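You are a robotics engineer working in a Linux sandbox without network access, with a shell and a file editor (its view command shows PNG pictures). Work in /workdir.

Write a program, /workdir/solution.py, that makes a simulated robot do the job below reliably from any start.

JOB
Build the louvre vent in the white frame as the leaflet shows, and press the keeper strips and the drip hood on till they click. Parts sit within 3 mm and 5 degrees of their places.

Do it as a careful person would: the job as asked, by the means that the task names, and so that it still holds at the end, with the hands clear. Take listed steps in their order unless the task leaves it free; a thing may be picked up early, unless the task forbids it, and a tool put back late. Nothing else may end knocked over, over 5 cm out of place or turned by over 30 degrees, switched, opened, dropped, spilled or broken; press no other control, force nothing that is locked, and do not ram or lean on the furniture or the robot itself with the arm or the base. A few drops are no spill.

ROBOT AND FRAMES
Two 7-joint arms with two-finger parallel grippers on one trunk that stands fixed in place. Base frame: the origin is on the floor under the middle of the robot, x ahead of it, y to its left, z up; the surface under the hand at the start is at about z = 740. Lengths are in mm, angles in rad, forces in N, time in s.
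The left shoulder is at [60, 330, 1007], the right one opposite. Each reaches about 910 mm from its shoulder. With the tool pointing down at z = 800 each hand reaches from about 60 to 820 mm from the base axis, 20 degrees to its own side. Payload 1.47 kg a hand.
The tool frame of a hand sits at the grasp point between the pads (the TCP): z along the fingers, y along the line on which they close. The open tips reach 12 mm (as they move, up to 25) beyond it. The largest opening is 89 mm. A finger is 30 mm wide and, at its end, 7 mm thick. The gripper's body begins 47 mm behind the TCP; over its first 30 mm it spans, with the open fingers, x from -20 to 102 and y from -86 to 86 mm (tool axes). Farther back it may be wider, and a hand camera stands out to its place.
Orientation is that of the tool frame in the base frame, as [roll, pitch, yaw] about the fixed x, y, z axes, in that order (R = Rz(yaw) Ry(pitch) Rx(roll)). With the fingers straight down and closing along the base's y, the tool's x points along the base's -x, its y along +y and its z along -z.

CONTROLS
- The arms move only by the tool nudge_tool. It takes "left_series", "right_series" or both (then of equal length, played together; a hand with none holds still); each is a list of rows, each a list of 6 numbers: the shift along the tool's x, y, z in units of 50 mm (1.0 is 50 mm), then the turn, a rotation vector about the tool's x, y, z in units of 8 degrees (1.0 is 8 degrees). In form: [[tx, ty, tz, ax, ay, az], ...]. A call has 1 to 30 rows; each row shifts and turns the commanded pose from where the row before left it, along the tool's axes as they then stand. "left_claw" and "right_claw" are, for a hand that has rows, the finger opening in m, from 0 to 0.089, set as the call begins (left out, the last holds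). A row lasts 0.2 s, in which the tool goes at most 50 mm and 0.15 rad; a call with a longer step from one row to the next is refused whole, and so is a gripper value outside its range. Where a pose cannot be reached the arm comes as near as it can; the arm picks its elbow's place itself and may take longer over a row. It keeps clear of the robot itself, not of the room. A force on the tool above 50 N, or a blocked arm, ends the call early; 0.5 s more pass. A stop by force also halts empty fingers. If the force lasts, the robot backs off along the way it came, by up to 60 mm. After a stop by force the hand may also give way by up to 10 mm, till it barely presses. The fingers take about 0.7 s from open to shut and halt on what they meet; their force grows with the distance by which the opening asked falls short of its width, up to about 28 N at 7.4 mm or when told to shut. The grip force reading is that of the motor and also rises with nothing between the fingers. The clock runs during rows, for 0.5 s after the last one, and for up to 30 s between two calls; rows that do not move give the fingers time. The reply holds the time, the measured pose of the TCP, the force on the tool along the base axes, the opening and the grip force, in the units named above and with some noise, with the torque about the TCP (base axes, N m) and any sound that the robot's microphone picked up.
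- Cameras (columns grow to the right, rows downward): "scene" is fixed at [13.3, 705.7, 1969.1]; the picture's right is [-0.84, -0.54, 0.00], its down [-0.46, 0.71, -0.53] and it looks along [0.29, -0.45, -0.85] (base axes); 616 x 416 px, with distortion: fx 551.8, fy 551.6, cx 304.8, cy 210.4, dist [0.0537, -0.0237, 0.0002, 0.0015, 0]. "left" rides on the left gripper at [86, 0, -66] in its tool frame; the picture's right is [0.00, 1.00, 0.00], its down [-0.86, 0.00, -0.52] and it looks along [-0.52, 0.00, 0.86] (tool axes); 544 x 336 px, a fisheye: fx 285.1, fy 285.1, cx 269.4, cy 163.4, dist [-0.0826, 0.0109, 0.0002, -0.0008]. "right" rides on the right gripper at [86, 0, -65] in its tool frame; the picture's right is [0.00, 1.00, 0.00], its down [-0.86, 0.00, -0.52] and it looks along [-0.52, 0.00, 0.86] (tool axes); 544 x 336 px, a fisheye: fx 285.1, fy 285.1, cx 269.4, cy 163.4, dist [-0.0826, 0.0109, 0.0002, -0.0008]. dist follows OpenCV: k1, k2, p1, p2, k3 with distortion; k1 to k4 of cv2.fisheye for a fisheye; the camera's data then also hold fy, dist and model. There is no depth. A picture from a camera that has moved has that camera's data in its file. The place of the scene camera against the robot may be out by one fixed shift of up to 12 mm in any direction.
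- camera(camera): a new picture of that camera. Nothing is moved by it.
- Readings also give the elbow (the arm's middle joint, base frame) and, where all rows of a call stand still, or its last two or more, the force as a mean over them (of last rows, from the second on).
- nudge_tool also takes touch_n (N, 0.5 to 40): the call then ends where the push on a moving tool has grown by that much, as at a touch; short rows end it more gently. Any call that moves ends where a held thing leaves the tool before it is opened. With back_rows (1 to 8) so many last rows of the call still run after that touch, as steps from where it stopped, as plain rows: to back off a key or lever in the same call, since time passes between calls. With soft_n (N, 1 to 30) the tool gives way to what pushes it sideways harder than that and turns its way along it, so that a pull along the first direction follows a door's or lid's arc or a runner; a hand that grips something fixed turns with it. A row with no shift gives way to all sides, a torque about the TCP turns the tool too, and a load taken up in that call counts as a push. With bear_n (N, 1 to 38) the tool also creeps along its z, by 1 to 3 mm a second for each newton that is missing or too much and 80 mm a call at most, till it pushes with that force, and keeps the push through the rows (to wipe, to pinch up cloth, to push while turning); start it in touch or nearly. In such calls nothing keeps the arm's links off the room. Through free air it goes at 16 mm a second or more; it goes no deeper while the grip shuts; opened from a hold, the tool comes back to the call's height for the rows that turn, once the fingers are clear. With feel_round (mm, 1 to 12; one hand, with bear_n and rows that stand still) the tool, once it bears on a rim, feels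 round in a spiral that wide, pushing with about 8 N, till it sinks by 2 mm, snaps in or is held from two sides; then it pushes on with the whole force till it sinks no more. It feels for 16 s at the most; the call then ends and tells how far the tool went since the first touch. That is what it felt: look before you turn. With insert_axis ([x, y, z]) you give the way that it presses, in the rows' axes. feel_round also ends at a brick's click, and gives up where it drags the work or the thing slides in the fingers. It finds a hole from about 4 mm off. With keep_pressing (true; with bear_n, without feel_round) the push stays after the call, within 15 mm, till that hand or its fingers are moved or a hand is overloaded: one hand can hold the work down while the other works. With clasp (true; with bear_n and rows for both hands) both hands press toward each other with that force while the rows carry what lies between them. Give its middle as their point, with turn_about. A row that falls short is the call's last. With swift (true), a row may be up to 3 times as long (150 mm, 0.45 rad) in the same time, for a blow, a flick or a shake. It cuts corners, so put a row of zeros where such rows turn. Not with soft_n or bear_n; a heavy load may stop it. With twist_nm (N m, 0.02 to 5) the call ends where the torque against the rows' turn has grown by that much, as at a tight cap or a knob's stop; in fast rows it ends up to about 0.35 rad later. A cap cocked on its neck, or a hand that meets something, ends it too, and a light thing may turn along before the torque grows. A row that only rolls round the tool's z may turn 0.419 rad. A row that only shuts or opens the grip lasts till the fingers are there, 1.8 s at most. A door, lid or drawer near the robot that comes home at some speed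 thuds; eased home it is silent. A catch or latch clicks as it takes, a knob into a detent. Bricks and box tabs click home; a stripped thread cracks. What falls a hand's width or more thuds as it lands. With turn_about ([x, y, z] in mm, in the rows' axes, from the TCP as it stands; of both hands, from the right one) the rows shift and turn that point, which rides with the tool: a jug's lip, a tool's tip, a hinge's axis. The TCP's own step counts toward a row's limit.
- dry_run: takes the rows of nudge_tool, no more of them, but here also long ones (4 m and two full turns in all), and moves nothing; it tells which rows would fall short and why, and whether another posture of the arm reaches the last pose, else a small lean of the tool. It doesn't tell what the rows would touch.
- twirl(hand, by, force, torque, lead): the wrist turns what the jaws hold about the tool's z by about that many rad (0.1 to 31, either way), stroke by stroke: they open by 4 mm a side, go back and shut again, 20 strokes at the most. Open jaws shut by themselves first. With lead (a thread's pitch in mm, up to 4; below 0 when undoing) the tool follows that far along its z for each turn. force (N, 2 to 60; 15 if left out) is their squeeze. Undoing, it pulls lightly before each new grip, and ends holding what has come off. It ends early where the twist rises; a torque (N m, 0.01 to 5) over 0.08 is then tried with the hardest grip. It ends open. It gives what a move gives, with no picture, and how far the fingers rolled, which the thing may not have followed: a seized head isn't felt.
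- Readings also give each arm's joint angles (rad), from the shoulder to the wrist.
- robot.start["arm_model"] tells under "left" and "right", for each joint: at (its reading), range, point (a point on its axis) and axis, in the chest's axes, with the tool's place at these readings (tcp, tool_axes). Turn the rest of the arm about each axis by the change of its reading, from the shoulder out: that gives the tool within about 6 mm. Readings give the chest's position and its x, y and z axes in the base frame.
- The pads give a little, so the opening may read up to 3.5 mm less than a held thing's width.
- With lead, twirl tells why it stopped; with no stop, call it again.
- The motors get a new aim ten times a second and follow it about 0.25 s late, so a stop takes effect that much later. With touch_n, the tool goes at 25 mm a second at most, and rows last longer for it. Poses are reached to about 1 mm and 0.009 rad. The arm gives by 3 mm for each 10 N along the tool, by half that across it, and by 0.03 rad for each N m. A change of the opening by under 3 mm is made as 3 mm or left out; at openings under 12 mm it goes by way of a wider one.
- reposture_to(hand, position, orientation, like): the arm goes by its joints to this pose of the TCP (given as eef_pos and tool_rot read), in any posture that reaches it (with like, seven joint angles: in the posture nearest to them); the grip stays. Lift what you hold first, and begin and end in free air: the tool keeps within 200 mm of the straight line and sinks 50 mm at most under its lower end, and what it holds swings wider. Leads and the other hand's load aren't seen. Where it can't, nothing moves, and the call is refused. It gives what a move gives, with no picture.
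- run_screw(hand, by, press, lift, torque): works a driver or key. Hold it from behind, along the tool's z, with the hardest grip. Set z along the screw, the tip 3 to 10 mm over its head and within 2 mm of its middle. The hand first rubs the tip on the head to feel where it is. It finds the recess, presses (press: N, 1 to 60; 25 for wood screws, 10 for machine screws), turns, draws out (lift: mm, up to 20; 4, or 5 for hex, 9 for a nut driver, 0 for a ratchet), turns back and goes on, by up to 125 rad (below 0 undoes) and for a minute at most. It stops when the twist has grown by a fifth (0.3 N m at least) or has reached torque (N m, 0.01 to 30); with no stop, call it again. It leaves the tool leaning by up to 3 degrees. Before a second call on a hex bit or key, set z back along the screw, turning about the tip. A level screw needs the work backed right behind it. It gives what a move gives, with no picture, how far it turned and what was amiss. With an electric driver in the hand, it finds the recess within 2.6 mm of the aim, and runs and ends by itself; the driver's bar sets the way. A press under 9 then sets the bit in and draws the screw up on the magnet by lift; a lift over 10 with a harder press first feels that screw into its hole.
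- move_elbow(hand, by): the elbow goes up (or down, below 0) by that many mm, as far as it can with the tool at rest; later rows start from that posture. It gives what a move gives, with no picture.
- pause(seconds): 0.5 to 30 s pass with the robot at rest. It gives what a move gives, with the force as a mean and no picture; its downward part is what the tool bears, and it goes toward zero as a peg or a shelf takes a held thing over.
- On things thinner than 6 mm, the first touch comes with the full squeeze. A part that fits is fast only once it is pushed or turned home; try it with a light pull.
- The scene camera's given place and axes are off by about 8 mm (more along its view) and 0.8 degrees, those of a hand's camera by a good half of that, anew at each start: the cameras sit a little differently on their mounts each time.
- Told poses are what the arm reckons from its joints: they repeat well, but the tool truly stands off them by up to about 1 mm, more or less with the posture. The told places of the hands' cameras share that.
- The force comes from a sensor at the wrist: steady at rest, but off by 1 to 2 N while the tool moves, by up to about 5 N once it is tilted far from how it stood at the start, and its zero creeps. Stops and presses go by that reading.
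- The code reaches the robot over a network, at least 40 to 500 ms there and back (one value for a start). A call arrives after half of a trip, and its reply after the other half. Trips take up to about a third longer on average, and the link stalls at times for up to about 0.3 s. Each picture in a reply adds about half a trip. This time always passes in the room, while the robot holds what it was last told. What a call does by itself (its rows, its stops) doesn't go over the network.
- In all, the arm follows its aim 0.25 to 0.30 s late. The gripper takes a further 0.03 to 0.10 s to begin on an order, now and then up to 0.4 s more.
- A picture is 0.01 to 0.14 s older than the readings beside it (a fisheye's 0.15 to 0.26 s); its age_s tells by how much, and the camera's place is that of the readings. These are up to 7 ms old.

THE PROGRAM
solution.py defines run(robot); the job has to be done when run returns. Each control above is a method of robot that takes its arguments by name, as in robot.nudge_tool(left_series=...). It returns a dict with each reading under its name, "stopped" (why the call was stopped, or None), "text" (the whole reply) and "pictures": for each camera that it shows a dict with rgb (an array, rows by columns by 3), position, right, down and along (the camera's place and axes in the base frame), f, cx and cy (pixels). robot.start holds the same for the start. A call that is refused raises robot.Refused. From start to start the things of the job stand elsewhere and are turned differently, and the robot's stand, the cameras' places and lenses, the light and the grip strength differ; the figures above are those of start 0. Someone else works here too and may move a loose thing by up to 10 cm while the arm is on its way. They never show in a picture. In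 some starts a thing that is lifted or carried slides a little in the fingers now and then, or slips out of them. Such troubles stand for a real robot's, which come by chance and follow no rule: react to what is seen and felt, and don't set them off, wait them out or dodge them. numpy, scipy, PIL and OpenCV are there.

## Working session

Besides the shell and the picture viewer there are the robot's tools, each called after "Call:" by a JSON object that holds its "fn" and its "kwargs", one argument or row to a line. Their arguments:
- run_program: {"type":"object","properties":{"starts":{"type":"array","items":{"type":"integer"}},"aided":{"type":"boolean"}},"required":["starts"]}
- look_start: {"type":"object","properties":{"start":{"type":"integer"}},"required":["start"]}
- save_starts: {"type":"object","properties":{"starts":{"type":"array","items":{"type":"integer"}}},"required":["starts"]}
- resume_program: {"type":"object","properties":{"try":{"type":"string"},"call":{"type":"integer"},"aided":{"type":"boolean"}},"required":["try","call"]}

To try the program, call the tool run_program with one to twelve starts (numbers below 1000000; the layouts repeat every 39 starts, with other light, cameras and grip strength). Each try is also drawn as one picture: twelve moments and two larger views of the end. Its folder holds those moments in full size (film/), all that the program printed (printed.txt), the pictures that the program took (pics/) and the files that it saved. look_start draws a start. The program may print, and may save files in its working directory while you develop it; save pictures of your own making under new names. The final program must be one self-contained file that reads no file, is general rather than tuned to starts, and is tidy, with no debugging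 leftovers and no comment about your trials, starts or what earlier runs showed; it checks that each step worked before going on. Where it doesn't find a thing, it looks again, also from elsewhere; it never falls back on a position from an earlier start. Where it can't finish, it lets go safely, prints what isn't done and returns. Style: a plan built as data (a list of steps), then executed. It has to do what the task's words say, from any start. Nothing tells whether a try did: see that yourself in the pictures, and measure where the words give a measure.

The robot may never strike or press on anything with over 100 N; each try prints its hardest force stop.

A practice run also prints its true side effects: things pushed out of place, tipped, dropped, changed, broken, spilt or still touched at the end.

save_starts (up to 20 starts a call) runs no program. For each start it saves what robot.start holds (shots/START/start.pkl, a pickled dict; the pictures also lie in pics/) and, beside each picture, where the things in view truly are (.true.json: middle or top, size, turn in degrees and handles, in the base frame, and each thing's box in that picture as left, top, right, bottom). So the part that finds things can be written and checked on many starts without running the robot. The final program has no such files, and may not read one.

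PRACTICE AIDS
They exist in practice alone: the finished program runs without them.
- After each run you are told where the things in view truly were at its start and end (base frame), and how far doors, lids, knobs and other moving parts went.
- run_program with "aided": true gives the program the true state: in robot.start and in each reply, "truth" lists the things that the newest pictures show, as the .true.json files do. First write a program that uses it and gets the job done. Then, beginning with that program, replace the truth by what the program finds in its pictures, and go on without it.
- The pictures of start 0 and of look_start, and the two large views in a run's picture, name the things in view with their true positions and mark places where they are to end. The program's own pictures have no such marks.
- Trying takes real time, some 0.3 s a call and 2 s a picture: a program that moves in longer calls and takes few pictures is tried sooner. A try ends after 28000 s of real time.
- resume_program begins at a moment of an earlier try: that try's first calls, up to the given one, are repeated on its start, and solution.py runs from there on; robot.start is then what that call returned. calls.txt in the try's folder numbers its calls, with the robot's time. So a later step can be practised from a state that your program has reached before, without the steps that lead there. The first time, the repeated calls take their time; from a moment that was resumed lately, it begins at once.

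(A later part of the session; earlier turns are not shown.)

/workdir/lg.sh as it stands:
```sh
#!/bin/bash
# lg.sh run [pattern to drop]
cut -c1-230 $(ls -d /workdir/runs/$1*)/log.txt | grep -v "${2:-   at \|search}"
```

```bash
cd /workdir && for s in 13 16; do echo "=== $s"; ./lg.sh 069_start$s "   at \|search\|other posture\|confirm\|picked" | awk '/slide slat 3/{f=1} /keeper strip onto/{f=0} f' | cut -c1-160; done
```

```text
=== 13
280 == slide slat 3 into its slots t 536.9
280  plan (470.9 204.8 744.7|90.0) left grasp(0 0 43|lean -0 -0|yaw 180) w3 lean 0 1.2s
297 DROP slat h 0
298    TROUBLE in attempt dropped
299 == slide slat 3 into its slots t 567.4
316   hunt 3s [188, 187, 186, 186, 186, 185]
316  find_again True slat [513.4 -66.8 800.2] tilt 90 pitch 0 astray True merit 2.00  true [514.0, -66.0, 802.0] tilt 90
316  near seat? False [-33.16  -1.48  21.01]
316  plan (494.4 -67.5 800.1|92.2) right grasp(55 12 19|lean 0 90|yaw -0) w38 HANDOVER grasp(0 0 43|lean -0 -0|yaw 180) 5.5s
334  sight_load [ 0.93  1.51  1.3   2.14  0.29 -0.1 ] sup [0.36 0.69]  true [449.0, -1.0, 961.0] tilt 115 slat [449.   -0.4 961.2] tilt 65 pitch 62
338    both hold: F [-0.8  0.8 -1.6] [-0.7 -0.8  0.2] M [ 0.01  0.02 -0.03] [0.1  0.06 0.07] gaps 37.7 3.1
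340  handed over gap 2.7 load [ 0.53  0.    0.43  0.   -0.18  0.  ]
348  lead_in -> None [-0.66 -0.52  0.47] F [0.8 0.3 0.3]
356   stroke 0 N short 0.3 [ 0.  0. 38.]
356 == slide slat 4 into its slots t 677.2
356  plan (530.9 204.9 744.7|89.9) left grasp(0 0 43|lean -0 -0|yaw 180) w3 lean 0 1.0s
375  lead_in -> None [ 0.16 -0.04  0.68] F [ 0.5  0.1 -0.1]
383   stroke 0 N short 0.2 [ 0.  0. 38.]
383 == slide slat 5 into its slots t 724.4
383  plan (500.9 204.9 744.7|90.0) left grasp(0 0 43|lean 0 -0|yaw -0) w3 lean 0 1.0s
401 DROP slat h 4
402    TROUBLE in attempt dropped
403 == slide slat 5 into its slots t 756.9
421   hunt 3s [192, 192, 192, 192, 192, 192]
421  find_again True slat [457.2 -66.  800.2] tilt 90 pitch -0 astray True merit 2.00  true [457.0, -65.0, 802.0] tilt 90
421  near seat? False [-35.35  -0.71  21.03]
421  plan (438.2 -65.6 800.2|-91.0) right grasp(-55 -12 19|lean -0 -90|yaw 180) w38 HANDOVER grasp(0 0 43|lean 0 -0|yaw -0) 5.6s
439  sight_load [-0.02 -1.87  0.59  1.16 -0.19 -0.17] sup [0.35 0.7 ]  true [446.0, -1.0, 960.0] tilt 112 slat [447.4  -0.8 959.6] tilt 67 pitch -67
443    both hold: F [ 1.  -1.4 -0.4] [-2.   2.   0.3] M [ 0.   -0.01 -0.19] [-0.06 -0.09  0.22] gaps 37.7 2.7
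445  handed over gap 2.7 load [-0.37  0.   -0.06  0.    0.02  0.  ]
453  lead_in -> None [ 0.4  -0.09  0.79] F [0.6 0.4 0.2]
461   stroke 0 N short 0.3 [ 0.  0. 38.]
461 == slide slat 6 into its slots t 866.0
461  plan (380.6 205.9 744.7|90.0) left grasp(0 0 43|lean -0 -0|yaw 180) w3 lean 0 1.1s
480  lead_in -> None [-0.29  0.38  0.65] F [ 0.9  0.4 -0.4]
488   stroke 0 N short 0.1 [ 0.  0. 38.]
488 == start the last slat in its slots by the near wall and let it slide home t 913.0
488  plan (561.2 204.6 744.7|89.9) left grasp(0 0 48|lean -0 -0|yaw 180) w3 lean 0 1.0s
505 DROP slat h 0
506    TROUBLE in attempt dropped
507 == start the last slat in its slots by the near wall and let it slide home t 943.4
525   hunt 3s []
542   hunt 3s []
558   hunt 3s []
558  find_again False slat [394.2 -65.4 841.4] tilt 35 pitch -0 astray True merit 2.00  true [466.0, -65.0, 779.0] tilt 37
563   stroke 0 N short -10.0 [ 0.    0.96 39.72]
563    TROUBLE in attempt the slat has been lost
563 == start the last slat in its slots by the near wall and let it slide home t 1049.3
580   hunt 4s [132, 129, 125, 89, 88, 87]
595   hunt 3s []
610   hunt 4s []
610  find_again True slat [547.2 -95.3 782.1] tilt 31 pitch 2 astray True merit 2.00  true [547.0, -66.0, 779.0] tilt 143
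610  plan (556.8 -94.5 765.7|90.8) left grasp(0 0 48|lean -0 -0|yaw 180) w3 lean 0 1.5s
625  lead_in -> None [-0.4  -0.44  0.28] F [ 0.3  0.7 -0.4]
633   stroke 0 N short -1.3 [ 0.    0.96 39.72]
=== 16
338 == slide slat 3 into its slots t 613.8
338  plan (631.4 354.9 745.2|89.8) left grasp(0 0 43|lean -0 -0|yaw 180) w3 lean 0 0.7s
357 DROP slat h 4
358    TROUBLE in attempt dropped
359 == slide slat 3 into its slots t 643.8
376   hunt 4s [249, 249, 249, 249, 184, 184]
376  find_again True slat [612.2  87.6 802.1] tilt 95 pitch 0 astray True merit 2.00  true [612.0, 87.0, 802.0] tilt 90
376  near seat? False [-34.87   2.99  22.45]
376  plan (593.3 87.6 803.9|-90.0) left grasp(-55 -12 19|lean -0 -90|yaw 180) w38 HANDOVER grasp(0 0 43|lean 0 -0|yaw -0) 5.0s
392  sight_load [0.53 3.16 0.93 4.55 0.25 0.21] sup [0.37 0.66]  true [518.0, 1.0, 996.0] tilt 122 slat [517.9  -0.3 995.5] tilt 58 pitch 33
396    both hold: F [-2.7  0.4  2.4] [ 0.2 -0.8 -1.4] M [-0.18 -0.37 -0.31] [ 0.07  0.03 -0.08] gaps 2.8 37.6
398  handed over gap 2.8 load [-0.34  0.    0.01  0.    0.16  0.  ]
406  lead_in -> None [ 0.67 -0.11  0.27] F [-0.4  0.7 -0.3]
414   stroke 0 N short -0.6 [ 0.  0. 38.]
414 == slide slat 4 into its slots t 745.2
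414  plan (541.7 355.0 745.2|89.9) left grasp(0 0 43|lean 0 -0|yaw -0) w3 lean 0 0.7s
435  lead_in -> None [-0.51  0.51 -0.01] F [-1.1  0.5 -0.5]
443   stroke 0 N short -0.0 [ 0.  0. 38.]
443 == slide slat 5 into its slots t 795.1
443  plan (601.4 354.7 745.2|89.7) left grasp(0 0 43|lean 0 -0|yaw -0) w3 lean 0 0.6s
463  lead_in -> None [-1.15 -0.36  0.6 ] F [-0.6  0.5 -0.6]
471   stroke 0 N short -0.1 [ 0.  0. 38.]
471 == slide slat 6 into its slots t 840.6
471  plan (481.5 354.9 745.2|89.8) left grasp(0 0 43|lean 0 -0|yaw -0) w3 lean 0 0.8s
489 DROP slat h -8
490    TROUBLE in attempt dropped
491 == slide slat 6 into its slots t 870.7
508   hunt 4s [148, 117, 117, 115, 110, 86]
508  find_again True slat [566.7  42.1 778.6] tilt 34 pitch -0 astray True merit 2.00  true [566.0, 86.0, 779.0] tilt 37
508  near seat? False [  0.58 -42.52  -1.04]
508  plan (577.3 42.0 762.9|89.9) right grasp(0 0 48|lean 0 -0|yaw -0) w3 lean 0 0.8s
525  lead_in -> None [1.03 0.04 8.93] F [0.1 1.4 1.9]
533   stroke 0 N short 2.5 [ 0.  0. 38.]
533 == start the last slat in its slots by the near wall and let it slide home t 942.0
533  plan (662.0 354.9 745.2|89.9) left grasp(0 0 48|lean -0 -0|yaw 180) w3 lean 0 0.6s
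552  lead_in -> None [ 0.14 -0.51  0.26] F [-0.7  0.2 -0.7]
560   stroke 0 N short -1.0 [ 0.    0.96 39.72]
```

```bash
cd /workdir; ls; wc -l src/*.py; cat mk.sh; cat tmp/ed.py; diff -r src_ok10 src
```

```text
__pycache__
dev
lg.sh
mk.sh
pics
runs
shots
solution.py
src
src_ok1
src_ok10
src_ok2
src_ok3
src_ok4
src_ok5
src_ok6
src_ok7
src_ok8
src_ok9
start0
tmp
wip
  219 src/a_geometry.py
  220 src/b_vision.py
  160 src/c_find.py
  159 src/c_find2.py
  221 src/d_robot.py
  127 src/e_plan.py
  247 src/f_bench.py
  575 src/g_job.py
 1928 total
#!/bin/bash
cd /workdir; cat src/*.py > solution.py; for f in "$@"; do cat dev/$f.py >> solution.py; done; python3 -m py_compile solution.py && wc -l solution.py
def sub(f,a,b):
    f='/workdir/'+f; s=open(f).read(); assert s.count(a)==1,(f,s.count(a),a); open(f,'w').write(s.replace(a,b))
def between(f,a,b,new):
    f='/workdir/'+f; s=open(f).read(); i=s.index(a); j=s.index(b,i+1) if b else len(s); open(f,'w').write(s[:i]+new+s[j:])

A,B,C,D,E,F,G=[f'src/{n}.py' for n in 'a_geometry b_vision c_find d_robot e_plan f_bench g_job'.split()]
diff -r src_ok10/c_find.py src/c_find.py
61a62
>     slipped: bool = False    # it has left the fingers, and they have not felt for it in its seat yet
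diff -r src_ok10/g_job.py src/g_job.py
13a14
> NO_CARRY = Carry(None, None)  # for a part that may have slipped from the fingers right into its seat
222a224,228
>     def is_near_seat(self, part, step):
>         """Whether a part seems to be in its seat, where pictures tell little of it."""
>         seated = Thing(part.kind, self.frame.pose @ step.seat)
>         return (abs((part.middle() - seated.middle()) @ self.frame.pose[:3, :3]) < [12, 35, 12]).all()
> 
227c233,236
<             if sought and not self.find_again(part):
---
>             lost = sought and not self.find_again(part)
>             if part.slipped and part.kind in (SCREEN, SLAT) and (lost or self.is_near_seat(part, step)):
>                 return NO_CARRY
>             if lost:
299c308,312
<         hand.move(shift(*25 * up) @ tool, stride=8)
---
>         if hand.move(shift(*25 * up) @ tool, stride=5, touch=15):
>             hand.move(tool, stride=5)
>             self.release(hand, grasp)
>             self.leave(part, part.pose, astray=True)
>             raise Trouble(f'the {part.kind.name} is stuck')
359c372,373
<         hand.grip(grasp.closing)
---
>         for wider in (8, 4, 0):  # in steps, as a finger that rides up a slope wedges the hand off the table
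>             hand.grip(grasp.closing + wider)
464a479,483
>     def sweep_ends(self, part, line):
>         """Pushes a raised end of a slat off the wall; tells whether it gives way."""
>         return all(self.stroke(part, *[part.pose @ shift(end * along) @ line for along in (125, 95)]) < 15
>                    for end in (1, -1))
> 
466,467c485,487
<         """Presses the part home, if need be after sweeping a raised end off a wall; tells whether it is seated."""
<         for _ in range(3 if step.sweep is not None else 1):
---
>         """Presses the part home, if need be after sweeping its ends; tells whether it is seated."""
>         part.slipped = False
>         for _ in range(3):
474,475c494,495
<             for end in (1, -1) if step.sweep is not None else ():
<                 self.stroke(part, *[part.pose @ shift(end * along) @ step.sweep for along in (125, 95)])
---
>             if step.sweep is None or not self.sweep_ends(part, step.sweep):
>                 break
479c499,500
<     def attempt(self, step):
---
>     def fetch(self, step):
>         """Gets a part into a hand that can take it to its seat, if need be in stages; gives it and the last carry."""
481a503,504
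>             if carry is NO_CARRY:
>                 return part, carry
493c516
<                 break
---
>                 return part, carry
495,496c518,521
<         else:
<             raise Trouble(f'the {part.kind.name} cannot be brought to the frame')
---
>         raise Trouble(f'the {step.kind.name} cannot be brought to the frame')
> 
>     def attempt(self, step):
>         part, carry = self.fetch(step)
498c523,526
<         self.build_in(step, carry.variant)
---
>         if carry is NO_CARRY:
>             self.leave(part, self.frame.pose @ step.seat)
>         else:
>             self.build_in(step, carry.variant)
522a551
>             part.slipped = True
```

```bash
cd /workdir; cat src/g_job.py
```

```text
# ---------------------------------------------------------------- building

@dataclass
class Carry:
    hand: Hand
    grasp: Grasp
    variant: np.ndarray = None  # how the part is turned on its way into its seat, if it goes there
    track: tuple = ()           # else the poses through which it goes to a spot where it is taken anew
    onward: 'Carry' = None      # and how it goes on, if the other hand takes it over there


NO_CARRY = Carry(None, None)  # for a part that may have slipped from the fingers right into its seat
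BACKED = shift(z=-75)
LEAST_ROOM = 0.3
PLAY_IN_FINGERS = (1, 0.3, 1, 1.5, 1, 0.2)  # shifts and turns, in the tool's axes
PLAY_IN_HAND = {COMB: (1, 0.3, 3, 0.4, 2, 0.4), HOOD: (0.05, 1.5, 3, 5, 2, 0.5)}  # shifts and turns, in the part's axes


def handiest(costs):
    """Of the holds whose costs are given, the three cheapest of each hand."""
    ranked = sorted(costs, key=lambda hold: (hold[0].side, costs[hold]))
    return [hold for _, holds in itertools.groupby(ranked, lambda hold: hold[0]) for hold in list(holds)[:3]]


class Builder(Bench):
    """Picks the parts up and builds them in."""

    def __init__(self, robot):
        super().__init__(robot)
        self.in_hand, self.hand_at_frame = None, None

    @property
    def clicks(self):
        return sum(hand.clicks for hand in self.hands)

    def course(self, grasp, kind, poses):
        """The tool poses that hold a part in the given poses, after one in free air over the first."""
        tools = [pose @ grasp.tool for pose in poses]
        return [self.raised(grasp.opening, kind and Thing(kind, inv(grasp.tool)), tools[0]), *tools]

    def room(self, grasp, part, pose):
        """How near the open hand comes to other things when it takes the part in this pose."""
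        return clearance(hand_shape(grasp.opening), pose @ grasp.tool, [self.top, *self.obstacles(part)])

    def makeshift(self, part, pose):
        """The firmest makeshift grasps that have room, and catch nothing else, when the part is in this pose."""
        def fits(grasp):
            return self.room(grasp, part, pose) > LEAST_ROOM \
                and clearance(hand_shape(round(grasp.width) + 1), pose @ grasp.tool, self.things(part)) > 0

        return [grasp for series in makeshifts(part) for grasp in itertools.islice(filter(fits, series), 1)]

    def cost(self, hand, grasp, part, poses):
        """How awkward it is to hold the part in a series of poses; infinite where it cannot be done."""
        above, *_, tool = self.course(grasp, part.kind, poses)
        strain = hand.effort(above, tool)
        if strain > 8 or abs(tool[2, 1]) > 0.75:
            return math.inf
        room = self.room(grasp, part, poses[-1])
        if room < LEAST_ROOM or clearance(hand_shape(grasp.opening), above, self.fixed) < 12:
            return math.inf
        return strain + max(0, 3 - room)

    def holds(self, part, grasps):
        """The cost of each hand and grasp that can take the part where it is."""
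        costs = {(hand, grasp): grasp.cost + self.cost(hand, grasp, part, [grasp.taking(part)])
                 for hand, grasp in itertools.product(self.hands, grasps)
                 if all(norm(miss - (part.pose @ grasp.tool)[:3, 3]) > 35 for miss in part.misses)}
        return {hold: cost for hold, cost in costs.items() if cost < math.inf}

    def way_in(self, step, variant):
        return [self.frame.pose @ step.seat @ variant @ shift(z=height) for height in step.way]

    def seating(self, hold, part, step):
        """The cost of leading the part into its seat with this hold, and the variant that is best for that."""
        costs = [40 * math.sqrt(1 - variant[2, 2]) + self.cost(*hold, part, self.way_in(step, variant))
                 for variant in step.variants]
        return min(costs), step.variants[np.argmin(costs)]

    def spots(self, part):
        """Yields free places beside the frame at which the part can stand."""
        for x, y, angle in itertools.product(range(-90, 211, 60), (-330, -260, -190, 190, 260, 330), range(0, 360, 30)):
            spot = self.frame.pose @ shift(x, y) @ turn('z', angle)
            if clearance(part.kind.hull, spot, self.obstacles(part)) > 40:
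                yield spot

    def relays(self, part, picks, ends):
        """Yields cost and carry for the ways to set a part down at a spot from which it can go to its seat."""
        firsts, seconds = handiest(picks), handiest(ends)
        for spot in self.spots(part):
            onward = min((ends[hold] + self.cost(*hold, part, [spot]) for hold in seconds), default=math.inf)
            for hold in firsts if onward < math.inf else ():
                yield onward + picks[hold] + self.cost(*hold, part, [spot]), Carry(*hold, track=(spot,))

    def tracks(self, part, ends):
        """Yields cost and track for the ways to slide a part over the table's edge, or at least nearer to it."""
        for y in (-320, -285, -355):
            corners = [shift(*(self.frame.pose @ shift(x, y) - part.pose)[:3, 3]) @ part.pose for x in (90, 180)]
            if norm((corners[0] - part.pose)[:3, 3]) > 80:
                yield 40, (corners[0],)
            for angle in (0, 180):
                end = self.top.pose @ shift(20, y) @ turn('z', angle)
                onward = min((cost + self.cost(*hold, part, [end]) for hold, cost in ends.items()), default=math.inf)
                yield from ((onward, track) for track in [(end,), *[(corner, end) for corner in corners]])

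    def slides(self, part, ends):
        """Yields cost and carry for the free tracks along which a hand can slide the part."""
        firsts = self.holds(part, SLIDING)
        for cost, track in self.tracks(part, ends):
            poses = [pose for a, b in zip((part.pose, *track), track) for pose in between(a, b, 25, 15)[1:]]
            rooms = [clearance(part.kind.hull, pose, self.obstacles(part)) for pose in poses]
            for hand, grasp in handiest(firsts) if cost < math.inf and min(rooms) > 3 else ():
                tools = [pose @ grasp.tool for pose in (part.pose, *poses[::-3][::-1])]
                effort = hand.follow(tools)[1].min(initial=math.inf) * len(tools) / 3 + 30 / min(rooms)
                yield cost + grasp.cost + effort + sum(self.cost(hand, grasp, part, [pose]) for pose in track), \
                    Carry(hand, grasp, track=track)

    def meetings(self, part, giving, taking):
        """Yields cost and pose of the part for the ways in which two hands can hold it, each from its own side."""
        give, take = giving[1].tool, taking[1].tool
        aligned = np.eye(4)
        aligned[:3, :3] = Rotation.align_vectors([0, giving[0].outward, 0],
                                                 ((give - take) @ [0, 0, -150, 1])[:3])[0].as_matrix()
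        for angle in range(5, 360, 30):
            place = shift(self.top.pose[0, 3] + 130, 0, self.table + 250) @ turn('y', angle)
            pose = place @ aligned @ shift(*-(give + take)[:3, 3] / 2)
            tools = [(hand, pose @ grasp.tool @ back)
                     for hand, grasp in (giving, taking) for back in (np.eye(4), BACKED)]
            strain = sum(hand.effort(tool) for hand, tool in tools) / 2
            if strain < 12 and all(self.height(WIDE_OPEN, None, tool) > AIR for _, tool in tools) \
                    and all(clearance(hand_shape(WIDE_OPEN), tool, self.fixed) > 30 for _, tool in tools):
                yield strain, pose

    def handovers(self, part, step, picks, ends):
        """Yields cost and carry for the ways to pass the part to the other hand, which takes it to its seat."""
        def roomy(pair):
            (giver, give), (taker, take) = pair
            other = [Thing(obstacle(hand_shape(give.opening)), give.tool)]
            return giver is not taker and all(
                clearance(hand_shape(take.opening), take.tool @ shift(z=-back), other) > 12 for back in (0, 25, 50))

        pairs = sorted(itertools.product(picks, ends), key=lambda pair: picks[pair[0]] + ends[pair[1]])
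        for giving, taking in itertools.islice(filter(roomy, pairs), 50):
            onward = Carry(*taking, self.seating(taking, part, step)[1])
            for strain, pose in self.meetings(part, giving, taking):
                yield picks[giving] + strain + ends[taking], Carry(*giving, track=(pose,), onward=onward)

    def turns(self, part):
        """Yields cost and carry for the ways to turn a far part on the spot, so that a leaning hand can take it."""
        for (hand, grasp), cost in self.holds(part, TURNING).items():
            if clearance(part.kind.hull, grasp.taking(part), self.obstacles(part)) > 3:
                yield cost, Carry(hand, grasp, track=(grasp.taking(part),))

    def strokes(self, part, start, end):
        """The cost of each hand and lean with which shut finger tips can go from start to end."""
        return {(hand, tips): tips.cost + 3 * (hand is not self.hand_at_frame)
                + max(self.cost(hand, tips, part, [start, pose]) for pose in between(start, end, 30, 90))
                for hand in self.hands for tips in FINGER_TIPS}

    def shoves(self, part):
        """Yields cost and carry for the ways to push a part by one end, to where it can be gripped."""
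        hull = part.kind.hull
        for sign, way in itertools.product((1, -1), (50, 90)):
            along = sign * part.pose[:3, 0]
            behind = shift(*part.middle() - along * hull.high[0]) @ turn('z', heading(part.pose) + 90 - 90 * sign)
            pushed = Thing(part.kind, shift(*way * behind[:3, 0]) @ part.pose)
            rooms = [clearance(hull, pose, self.things(part)) for pose in (part.pose, pushed.pose)]
            if rooms[1] > min(rooms[0], 0) - 3 and self.is_over_table(pushed.middle(), 40):
                gain = min(len(self.makeshift(part, pushed.pose)), 16) + way / 30 \
                    + min(clearance(hull, pushed.pose, self.obstacles(part)), 20) / 4
                for aside, depth in itertools.product((0, 6, -6), (6, 3, 0.8)):
                    track = [behind @ shift(x, aside, -depth) for x in (-28, way - 25)]
                    for hold, cost in self.strokes(part, *track).items():
                        yield cost + 3 / depth + abs(aside) / 3 - gain, Carry(*hold, track=track)

    def choices(self, part, step):
        """Yields groups of costs and carries: first those that lead straight into the seat, then the roundabout."""
        picks = self.holds(part, GRASPS[part.kind])
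        seatings = {hold: self.seating(hold, part, step) for hold in picks}
        yield [(picks[hold] + cost, Carry(*hold, variant)) for hold, (cost, variant) in seatings.items()]
        ends = {hold: self.seating(hold, part, step)[0] + hold[1].cost
                for hold in itertools.product(self.hands, GRASPS[part.kind])}
        ends = {hold: cost for hold, cost in ends.items() if cost < math.inf}
        picks.update(self.holds(part, self.makeshift(part, part.pose)))
        if part.kind is not SLAT and part.pose[2, 2] > 0.7:
            yield self.slides(part, ends) if part.kind is HOOD else self.relays(part, picks, ends)
        yield self.handovers(part, step, picks, ends)
        if part.kind in (KEEPER, HOOD) and not part.astray:
            yield self.turns(part)
        yield self.shoves(part)

    def plan_carry(self, part, step):
        """The best way to take the part on toward its seat, or None if it is out of reach."""
        for options in self.choices(part, step):
            cost, carry = min(options, key=lambda option: option[0], default=(math.inf, None))
            if cost < math.inf:
                return carry
        return None

    def look_across(self, hand, course, angle=90):
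        """Takes a picture from the start of a course with the last joint turned off, to see a part's side."""
        turned = [joints - np.eye(7)[6] * math.radians(angle) * np.sign(joints[6]) * s
                  for joints in hand.ranked_postures(course, hand.joints) for s in (1, -1)]
        self.swing_to(hand, [joints for joints in turned if abs(joints[6]) < JOINT_HIGH[6]], WIDE_OPEN)
        return hand.shoot()

    def look_over(self, part, carry):
        """Pictures of the part from close by, if possible by the hand that is to take it."""
        self.park(but=carry.hand)
        with contextlib.suppress(Trouble):
            return [self.look_across(carry.hand, self.course(carry.grasp, part.kind, [carry.grasp.taking(part)]))]
        return self.look(part.pose[:3, 3], 2, 240)

    def candidates(self, kind):
        """Yields the known parts of a kind, the surest first; if some are missing, also those of a new search."""
        yield from sorted([part for part in self.loose if part.kind is kind], key=lambda part: -part.merit)
        if sum(thing.kind is kind for thing in self.things()) < NEEDED[kind]:
            for part in self.hunt(kind, self.scan(2, 300), self.table_area(), self.things())[:2]:
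                self.leave(part, part.pose, astray=True)
                yield part

    def is_near_seat(self, part, step):
        """Whether a part seems to be in its seat, where pictures tell little of it."""
        seated = Thing(part.kind, self.frame.pose @ step.seat)
        return (abs((part.middle() - seated.middle()) @ self.frame.pose[:3, :3]) < [12, 35, 12]).all()

    def sight(self, part, step):
        """Makes sure of where the part is; gives the carry for it, or None if it is not to be had."""
        for _ in range(4):
            sought = part.astray
            lost = sought and not self.find_again(part)
            if part.slipped and part.kind in (SCREEN, SLAT) and (lost or self.is_near_seat(part, step)):
                return NO_CARRY
            if lost:
                return None
            carry, before = self.plan_carry(part, step), part.pose
            awkward = carry is None or carry.grasp in FINGER_TIPS
            if sought and (awkward or part.astray):
                return carry
            trusted = sought and part.merit >= SURE
            if awkward or not (self.confirm(part, self.look_over(part, carry)) or trusted):
                part.astray = True
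            elif norm(difference(before, part.pose)) < 6 \
                    and self.cost(carry.hand, carry.grasp, part, [carry.grasp.taking(part)]) < math.inf:
                return carry
        return None

    def approach(self, step):
        """Gives a part for the step that has just been seen in its place, and the carry for it."""
        for part in self.candidates(step.kind):
            carry = self.sight(part, step)
            if carry:
                return part, carry
            part.merit, part.misses = 0, ()
        raise Trouble(f'no {step.kind.name} is to be found within reach')

    def leave(self, part, pose, astray=False):
        """Notes where a part has been left; it is the next of its kind to be taken."""
        part.pose, part.merit, part.astray = pose, SURE, astray
        if part not in self.loose:
            self.loose.append(part)

    @staticmethod
    def descend(hand, goal, stride=5.0):
        """Moves toward the goal for as long as it gets on; gives the distance that is left."""
        left = math.inf
        while True:
            touched = hand.move(goal, stride, touch=4)
            before, left = left, norm(difference(hand.pose, goal)[:3])
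            if not touched or left > before - 1:
                return left

    @staticmethod
    def is_gripped(hand, grasp):
        return hand.holds_something and -3.5 < hand.gap - grasp.width < 2.5

    def check_grip(self, hand, grasp):
        if not self.is_gripped(hand, grasp):
            raise Trouble('the part has slipped in the fingers')

    def close_on(self, part, hand, grasp, tool, deeper=0):
        """Takes the open fingers to the tool pose, or till they touch a little deeper, and closes them on the part."""
        if self.descend(hand, tool @ shift(z=deeper)) < 4 + deeper:
            hand.grip(grasp.closing)
            if self.is_gripped(hand, grasp):
                hand.load = Thing(part.kind, motion(difference(hand.pose, tool) * [1, 0, 1, 0, 1, 0]) @ inv(grasp.tool))
                return
            hand.grip(grasp.opening)
        part.astray = True
        raise Trouble(f'the {hand.side} hand does not get hold of the {part.kind.name}')

    def pick_up(self, part, hand, grasp):
        """Comes down on the part along its gripped faces, and lifts it the same way."""
        above, tool = self.course(grasp, part.kind, [grasp.taking(part)])
        across = (part.pose @ grasp.tool)[:3, 1]
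        up = unit([0, 0, 1] - across[2] * across)
        self.travel(hand, [above, tool], grasp.opening)
        hand.move(shift(*55 * up) @ tool, stride=25)
        if part.astray:
            part.misses += (tool[:3, 3],)
        else:
            part.home = part.pose
        self.close_on(part, hand, grasp, tool, 0 if grasp in GRASPS[part.kind] else 2.5)
        self.in_hand, part.misses = (part, hand, grasp), ()
        self.loose.remove(part)
        if hand.move(shift(*25 * up) @ tool, stride=5, touch=15):
            hand.move(tool, stride=5)
            self.release(hand, grasp)
            self.leave(part, part.pose, astray=True)
            raise Trouble(f'the {part.kind.name} is stuck')
        overhangs = self.height(grasp.opening, None, tool) < 0
        hand.move(shift(50 * overhangs) @ shift(*55 * up) @ tool, stride=12)
        hand.move(self.raised(hand.gap, hand.load, hand.aim), stride=20)
        self.check_grip(hand, grasp)

    def sight_load(self, giver, taker, take):
        """Where the part that one hand holds is, as the other hand sees it from two sides."""
        course = [giver.pose @ giver.load.pose @ take.tool @ back for back in (BACKED, np.eye(4))]
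        shots = []
        for angle in (90, -45):
            with contextlib.suppress(Trouble):
                shots.append(self.look_across(taker, course, angle))
        self.swing_to(taker, taker.ranked_postures(course, taker.joints), WIDE_OPEN)
        if len(shots) < 2:
            shots.append(taker.shoot())
        kind, blockers = giver.load.kind, [Thing(obstacle(hand_shape(round(giver.gap))), giver.pose)]

        def fitted(pose):
            part = Thing(kind, pose)
            part.merit = fit_in_space(shots, part, blockers, (4, 2, 1, 0.7), PLAY_IN_FINGERS, giver.pose).support
            return part

        seen = max((fitted(giver.pose @ shift(z=slid) @ turn('y', angle) @ giver.load.pose)
                    for slid in (0, 4, 8) for angle in (0, 2, -2, 4, -4, 7, -7)), key=lambda part: part.merit)
        seen = fitted(slid_along(shots, kind.bare, seen.pose, blockers, 8))
        if seen.merit < 0.45:
            raise Trouble(f'the {kind.name} is not as expected in the fingers')
        return seen.pose

    def hand_over(self, meeting, taker, take):
        """The other hand takes the part over in the air."""
        part, giver, give = self.in_hand
        self.travel(giver, [meeting @ give.tool, meeting @ give.tool @ BACKED])
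        self.check_grip(giver, give)
        tool = self.sight_load(giver, taker, take) @ take.tool
        try:
            taker.move(tool @ BACKED, opening=take.opening, still=3)
            taker.move(tool @ shift(z=-45), stride=10, still=2)
            self.close_on(part, taker, take, tool)
        except Trouble:
            taker.move(tool @ BACKED, stride=10)
            raise
        self.in_hand = part, taker, take
        part.pose = part.pose if part.home is None else part.home
        self.release(giver, give)
        giver.move(giver.aim @ BACKED, stride=10)
        self.check_grip(taker, take)

    def slide(self, part, hand, grasp, track):
        """Pinches the part with the finger tips on the table, and slides it along the track as far as it goes."""
        poses = [pose for a, b in zip((grasp.taking(part), *track), track) for pose in between(a, b, 80, 30)]
        above, tool, *onward = self.course(grasp, None, poses)
        self.travel(hand, [above, tool, *onward], grasp.opening)
        self.descend(hand, shift(z=3) @ tool)
        hand.move(shift(z=-5) @ tool, stride=1, touch=3)
        height = (hand.pose - tool)[2, 3]
        if height > 2:
            raise Trouble(f'something keeps the hand from the {part.kind.name}')
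        hand.move(shift(z=height - 1.5) @ tool)
        for wider in (8, 4, 0):  # in steps, as a finger that rides up a slope wedges the hand off the table
            hand.grip(grasp.closing + wider)
        with contextlib.suppress(Trouble):
            for pose in track:
                if hand.move(shift(z=height - 1) @ pose @ grasp.tool, stride=5, touch=20):
                    break
        reached = hand.pose @ inv(grasp.tool)
        self.leave(part, self.on_table(reached))
        hand.grip(grasp.opening)

    def release(self, hand, grasp):
        hand.grip(grasp.opening)
        hand.load = None
        if self.in_hand and self.in_hand[1] is hand:
            self.in_hand = None

    def set_down(self, spot, astray=False):
        part, hand, grasp = self.in_hand
        self.travel(hand, self.course(grasp, part.kind, [spot]))
        astray = astray or not self.is_gripped(hand, grasp)
        self.descend(hand, spot @ shift(z=-1) @ inv(hand.load.pose), 3)
        self.release(hand, grasp)
        self.leave(part, spot, astray)

    @staticmethod
    def measure(hand):
        """Corrects from a picture how the load sits in the hand."""
        shot, load = hand.shoot(), hand.load
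        starts = [load.pose @ shift(z=-slid) for slid in (0, 4, 8, 12, 16)]
        fits = [fit_edges([shot], load.kind.shape, lambda values, _: inv(hand.mount) @ start @ motion(values),
                          PLAY_IN_HAND[load.kind], (6, 4, 2, 1, 0.7)) for start in starts]
        best = np.argmax([fit.support for fit in fits])
        load.pose = starts[best] @ motion(fits[best].values)

    def lead_in(self, hand, way, step):
        """Leads the load along its way. Gives None if it got in, else the torque about its cross axis."""
        tools = [pose @ inv(hand.load.pose) for pose in way]
        hand.move(shift(z=8) @ tools[0], stride=10, still=2)
        aims = [hand.correct(tool) for tool in tools]
        self.descend(hand, aims[0], 4)
        free, clicks = hand.feel(), hand.clicks
        for aim in aims[1:]:
            left = self.descend(hand, aim, 2.5)
            torque = (hand.feel() - free)[1] @ way[0][:3, 1]
            if left > step.slack or (abs(torque) > 200 and aim is not aims[-1]):
                return torque
        if step.push:
            hand.bear(np.array([0, 0, -step.push]), free[0])
        return torque if step.push and hand.clicks == clicks and left > 2 else None

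    def build_in(self, step, variant):
        part, hand, grasp = self.in_hand
        self.travel(hand, self.course(grasp, part.kind, self.way_in(step, variant)))
        above, along = hand.aim, 0.0
        for across in (0, 0, 0.8, -0.8, 1.6, -1.6):
            self.check_grip(hand, grasp)
            if part.kind in PLAY_IN_HAND:
                self.measure(hand)
            way = [pose @ shift(along, across) for pose in self.way_in(step, variant)]
            try:
                torque = self.lead_in(hand, way, step)
            except Trouble:
                if self.is_gripped(hand, grasp):
                    raise
                break  # it has slipped from the fingers, perhaps into its seat
            if torque is None:
                break
            along += 0.7 * np.sign(torque) * (abs(torque) > 100)
            hand.move(way[0] @ inv(hand.load.pose), stride=5)
            hand.move(above, stride=10)
        else:
            raise Trouble(f'the {part.kind.name} does not go in')
        self.release(hand, grasp)
        self.leave(part, way[-1] @ shift(z=-step.way[-1]) @ inv(variant))
        hand.move(way[-1] @ shift(z=35) @ inv(way[-1]) @ hand.aim, stride=8)

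    def stroke(self, part, start, end, push=0):
        """Moves shut finger tips from start through end till they touch, and pushes on with so many N.

        Gives how far short of the end they stay.
        """
        costs = self.strokes(part, start, end)
        hand, tips = min(costs, key=costs.get)
        if costs[hand, tips] == math.inf:
            raise Trouble(f'the finger tips cannot get at the {part.kind.name}')
        direction = unit(end[:3, 3] - start[:3, 3])
        self.travel(hand, self.course(tips, None, [start, end]), 0)
        hand.move(start @ tips.tool, stride=12, still=2)
        free = hand.reading('ft_force')
        if hand.move(shift(*direction * 10) @ end @ tips.tool, stride=2, touch=5) and push:
            hand.bear(direction * push, free)
        short = direction @ (end @ tips.tool - hand.pose)[:3, 3]
        hand.move(start @ tips.tool, stride=10)
        return short

    def shove(self, part, start, end):
        self.stroke(part, start, end)
        part.pose, part.misses = end @ inv(start) @ part.pose, ()

    def press(self, part, spot, push=0):
        """Presses on a spot of the part; gives how much higher than in its seat the part is there."""
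        height = self.stroke(part, part.pose @ spot @ shift(z=22), part.pose @ spot, push)
        if height < -2.5:
            part.astray = True
            raise Trouble(f'the {part.kind.name} has been lost')
        return height

    def sweep_ends(self, part, line):
        """Pushes a raised end of a slat off the wall; tells whether it gives way."""
        return all(self.stroke(part, *[part.pose @ shift(end * along) @ line for along in (125, 95)]) < 15
                   for end in (1, -1))

    def settle(self, part, step, clicks):
        """Presses the part home, if need be after sweeping its ends; tells whether it is seated."""
        part.slipped = False
        for _ in range(3):
            for along in step.presses:
                if self.clicks == clicks:
                    self.press(part, shift(along) @ step.top, step.firmness)
            height = self.press(part, step.top)
            if height < 2.5 and (not step.presses or self.clicks > clicks):
                return True
            if step.sweep is None or not self.sweep_ends(part, step.sweep):
                break
        self.leave(part, part.pose @ shift(z=height), astray=part.kind is SLAT)
        return False

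    def fetch(self, step):
        """Gets a part into a hand that can take it to its seat, if need be in stages; gives it and the last carry."""
        for _ in range(5):
            part, carry = self.approach(step)
            if carry is NO_CARRY:
                return part, carry
            if carry.grasp in FINGER_TIPS:
                self.shove(part, *carry.track)
                continue
            if carry.grasp in SLIDING + TURNING:
                self.slide(part, carry.hand, carry.grasp, carry.track)
                continue
            self.pick_up(part, carry.hand, carry.grasp)
            if carry.onward:
                self.hand_over(carry.track[-1], carry.onward.hand, carry.onward.grasp)
                carry = carry.onward
            if not carry.track:
                return part, carry
            self.set_down(carry.track[-1])
        raise Trouble(f'the {step.kind.name} cannot be brought to the frame')

    def attempt(self, step):
        part, carry = self.fetch(step)
        clicks, self.hand_at_frame = self.clicks, carry.hand
        if carry is NO_CARRY:
            self.leave(part, self.frame.pose @ step.seat)
        else:
            self.build_in(step, carry.variant)
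        if not self.settle(part, step, clicks):
            raise Trouble(f'the {part.kind.name} is not in its seat')
        self.loose.remove(part)
        self.fixed.append(part)

    def put_back(self):
        """Sets the part in hand down where it came from or, if that is out of this hand's reach, at a free spot."""
        part, hand, grasp = self.in_hand
        spots = [grasp.taking(part)]
        if self.cost(hand, grasp, part, spots) == math.inf:
            spots += self.spots(part)
        self.set_down(min(spots, key=lambda spot: self.cost(hand, grasp, part, [spot])), astray=True)

    def let_go(self):
        """Puts back what a hand still holds, or else down where it is, and notes where it was left."""
        if self.in_hand is not None:
            part, hand, grasp = self.in_hand
            with contextlib.suppress(Trouble):
                if hand.holds_something:
                    return self.put_back()
            with contextlib.suppress(Trouble):
                if hand.holds_something:
                    self.descend(hand, shift(z=-self.height(hand.gap, hand.load, hand.aim)) @ hand.aim)
            self.leave(part, hand.pose @ hand.load.pose, astray=True)
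            part.slipped = True
            self.release(hand, grasp)

    def carry_out(self, step):
        for attempts_left in reversed(range(8)):
            try:
                return self.attempt(step)
            except Trouble:
                self.let_go()
                if not attempts_left:
                    raise


def run(robot):
    builder, steps = Builder(robot), list(PLAN)
    try:
        builder.survey()
        while steps:
            builder.carry_out(steps[0])
            steps.pop(0)
        print('The louvre vent is built.')
    except (Trouble, robot.Refused) as trouble:
        print(f'Stopped: {trouble}. Not done: ' + '; '.join(step.task for step in steps))
    with contextlib.suppress(Trouble, robot.Refused):
        builder.park()
```

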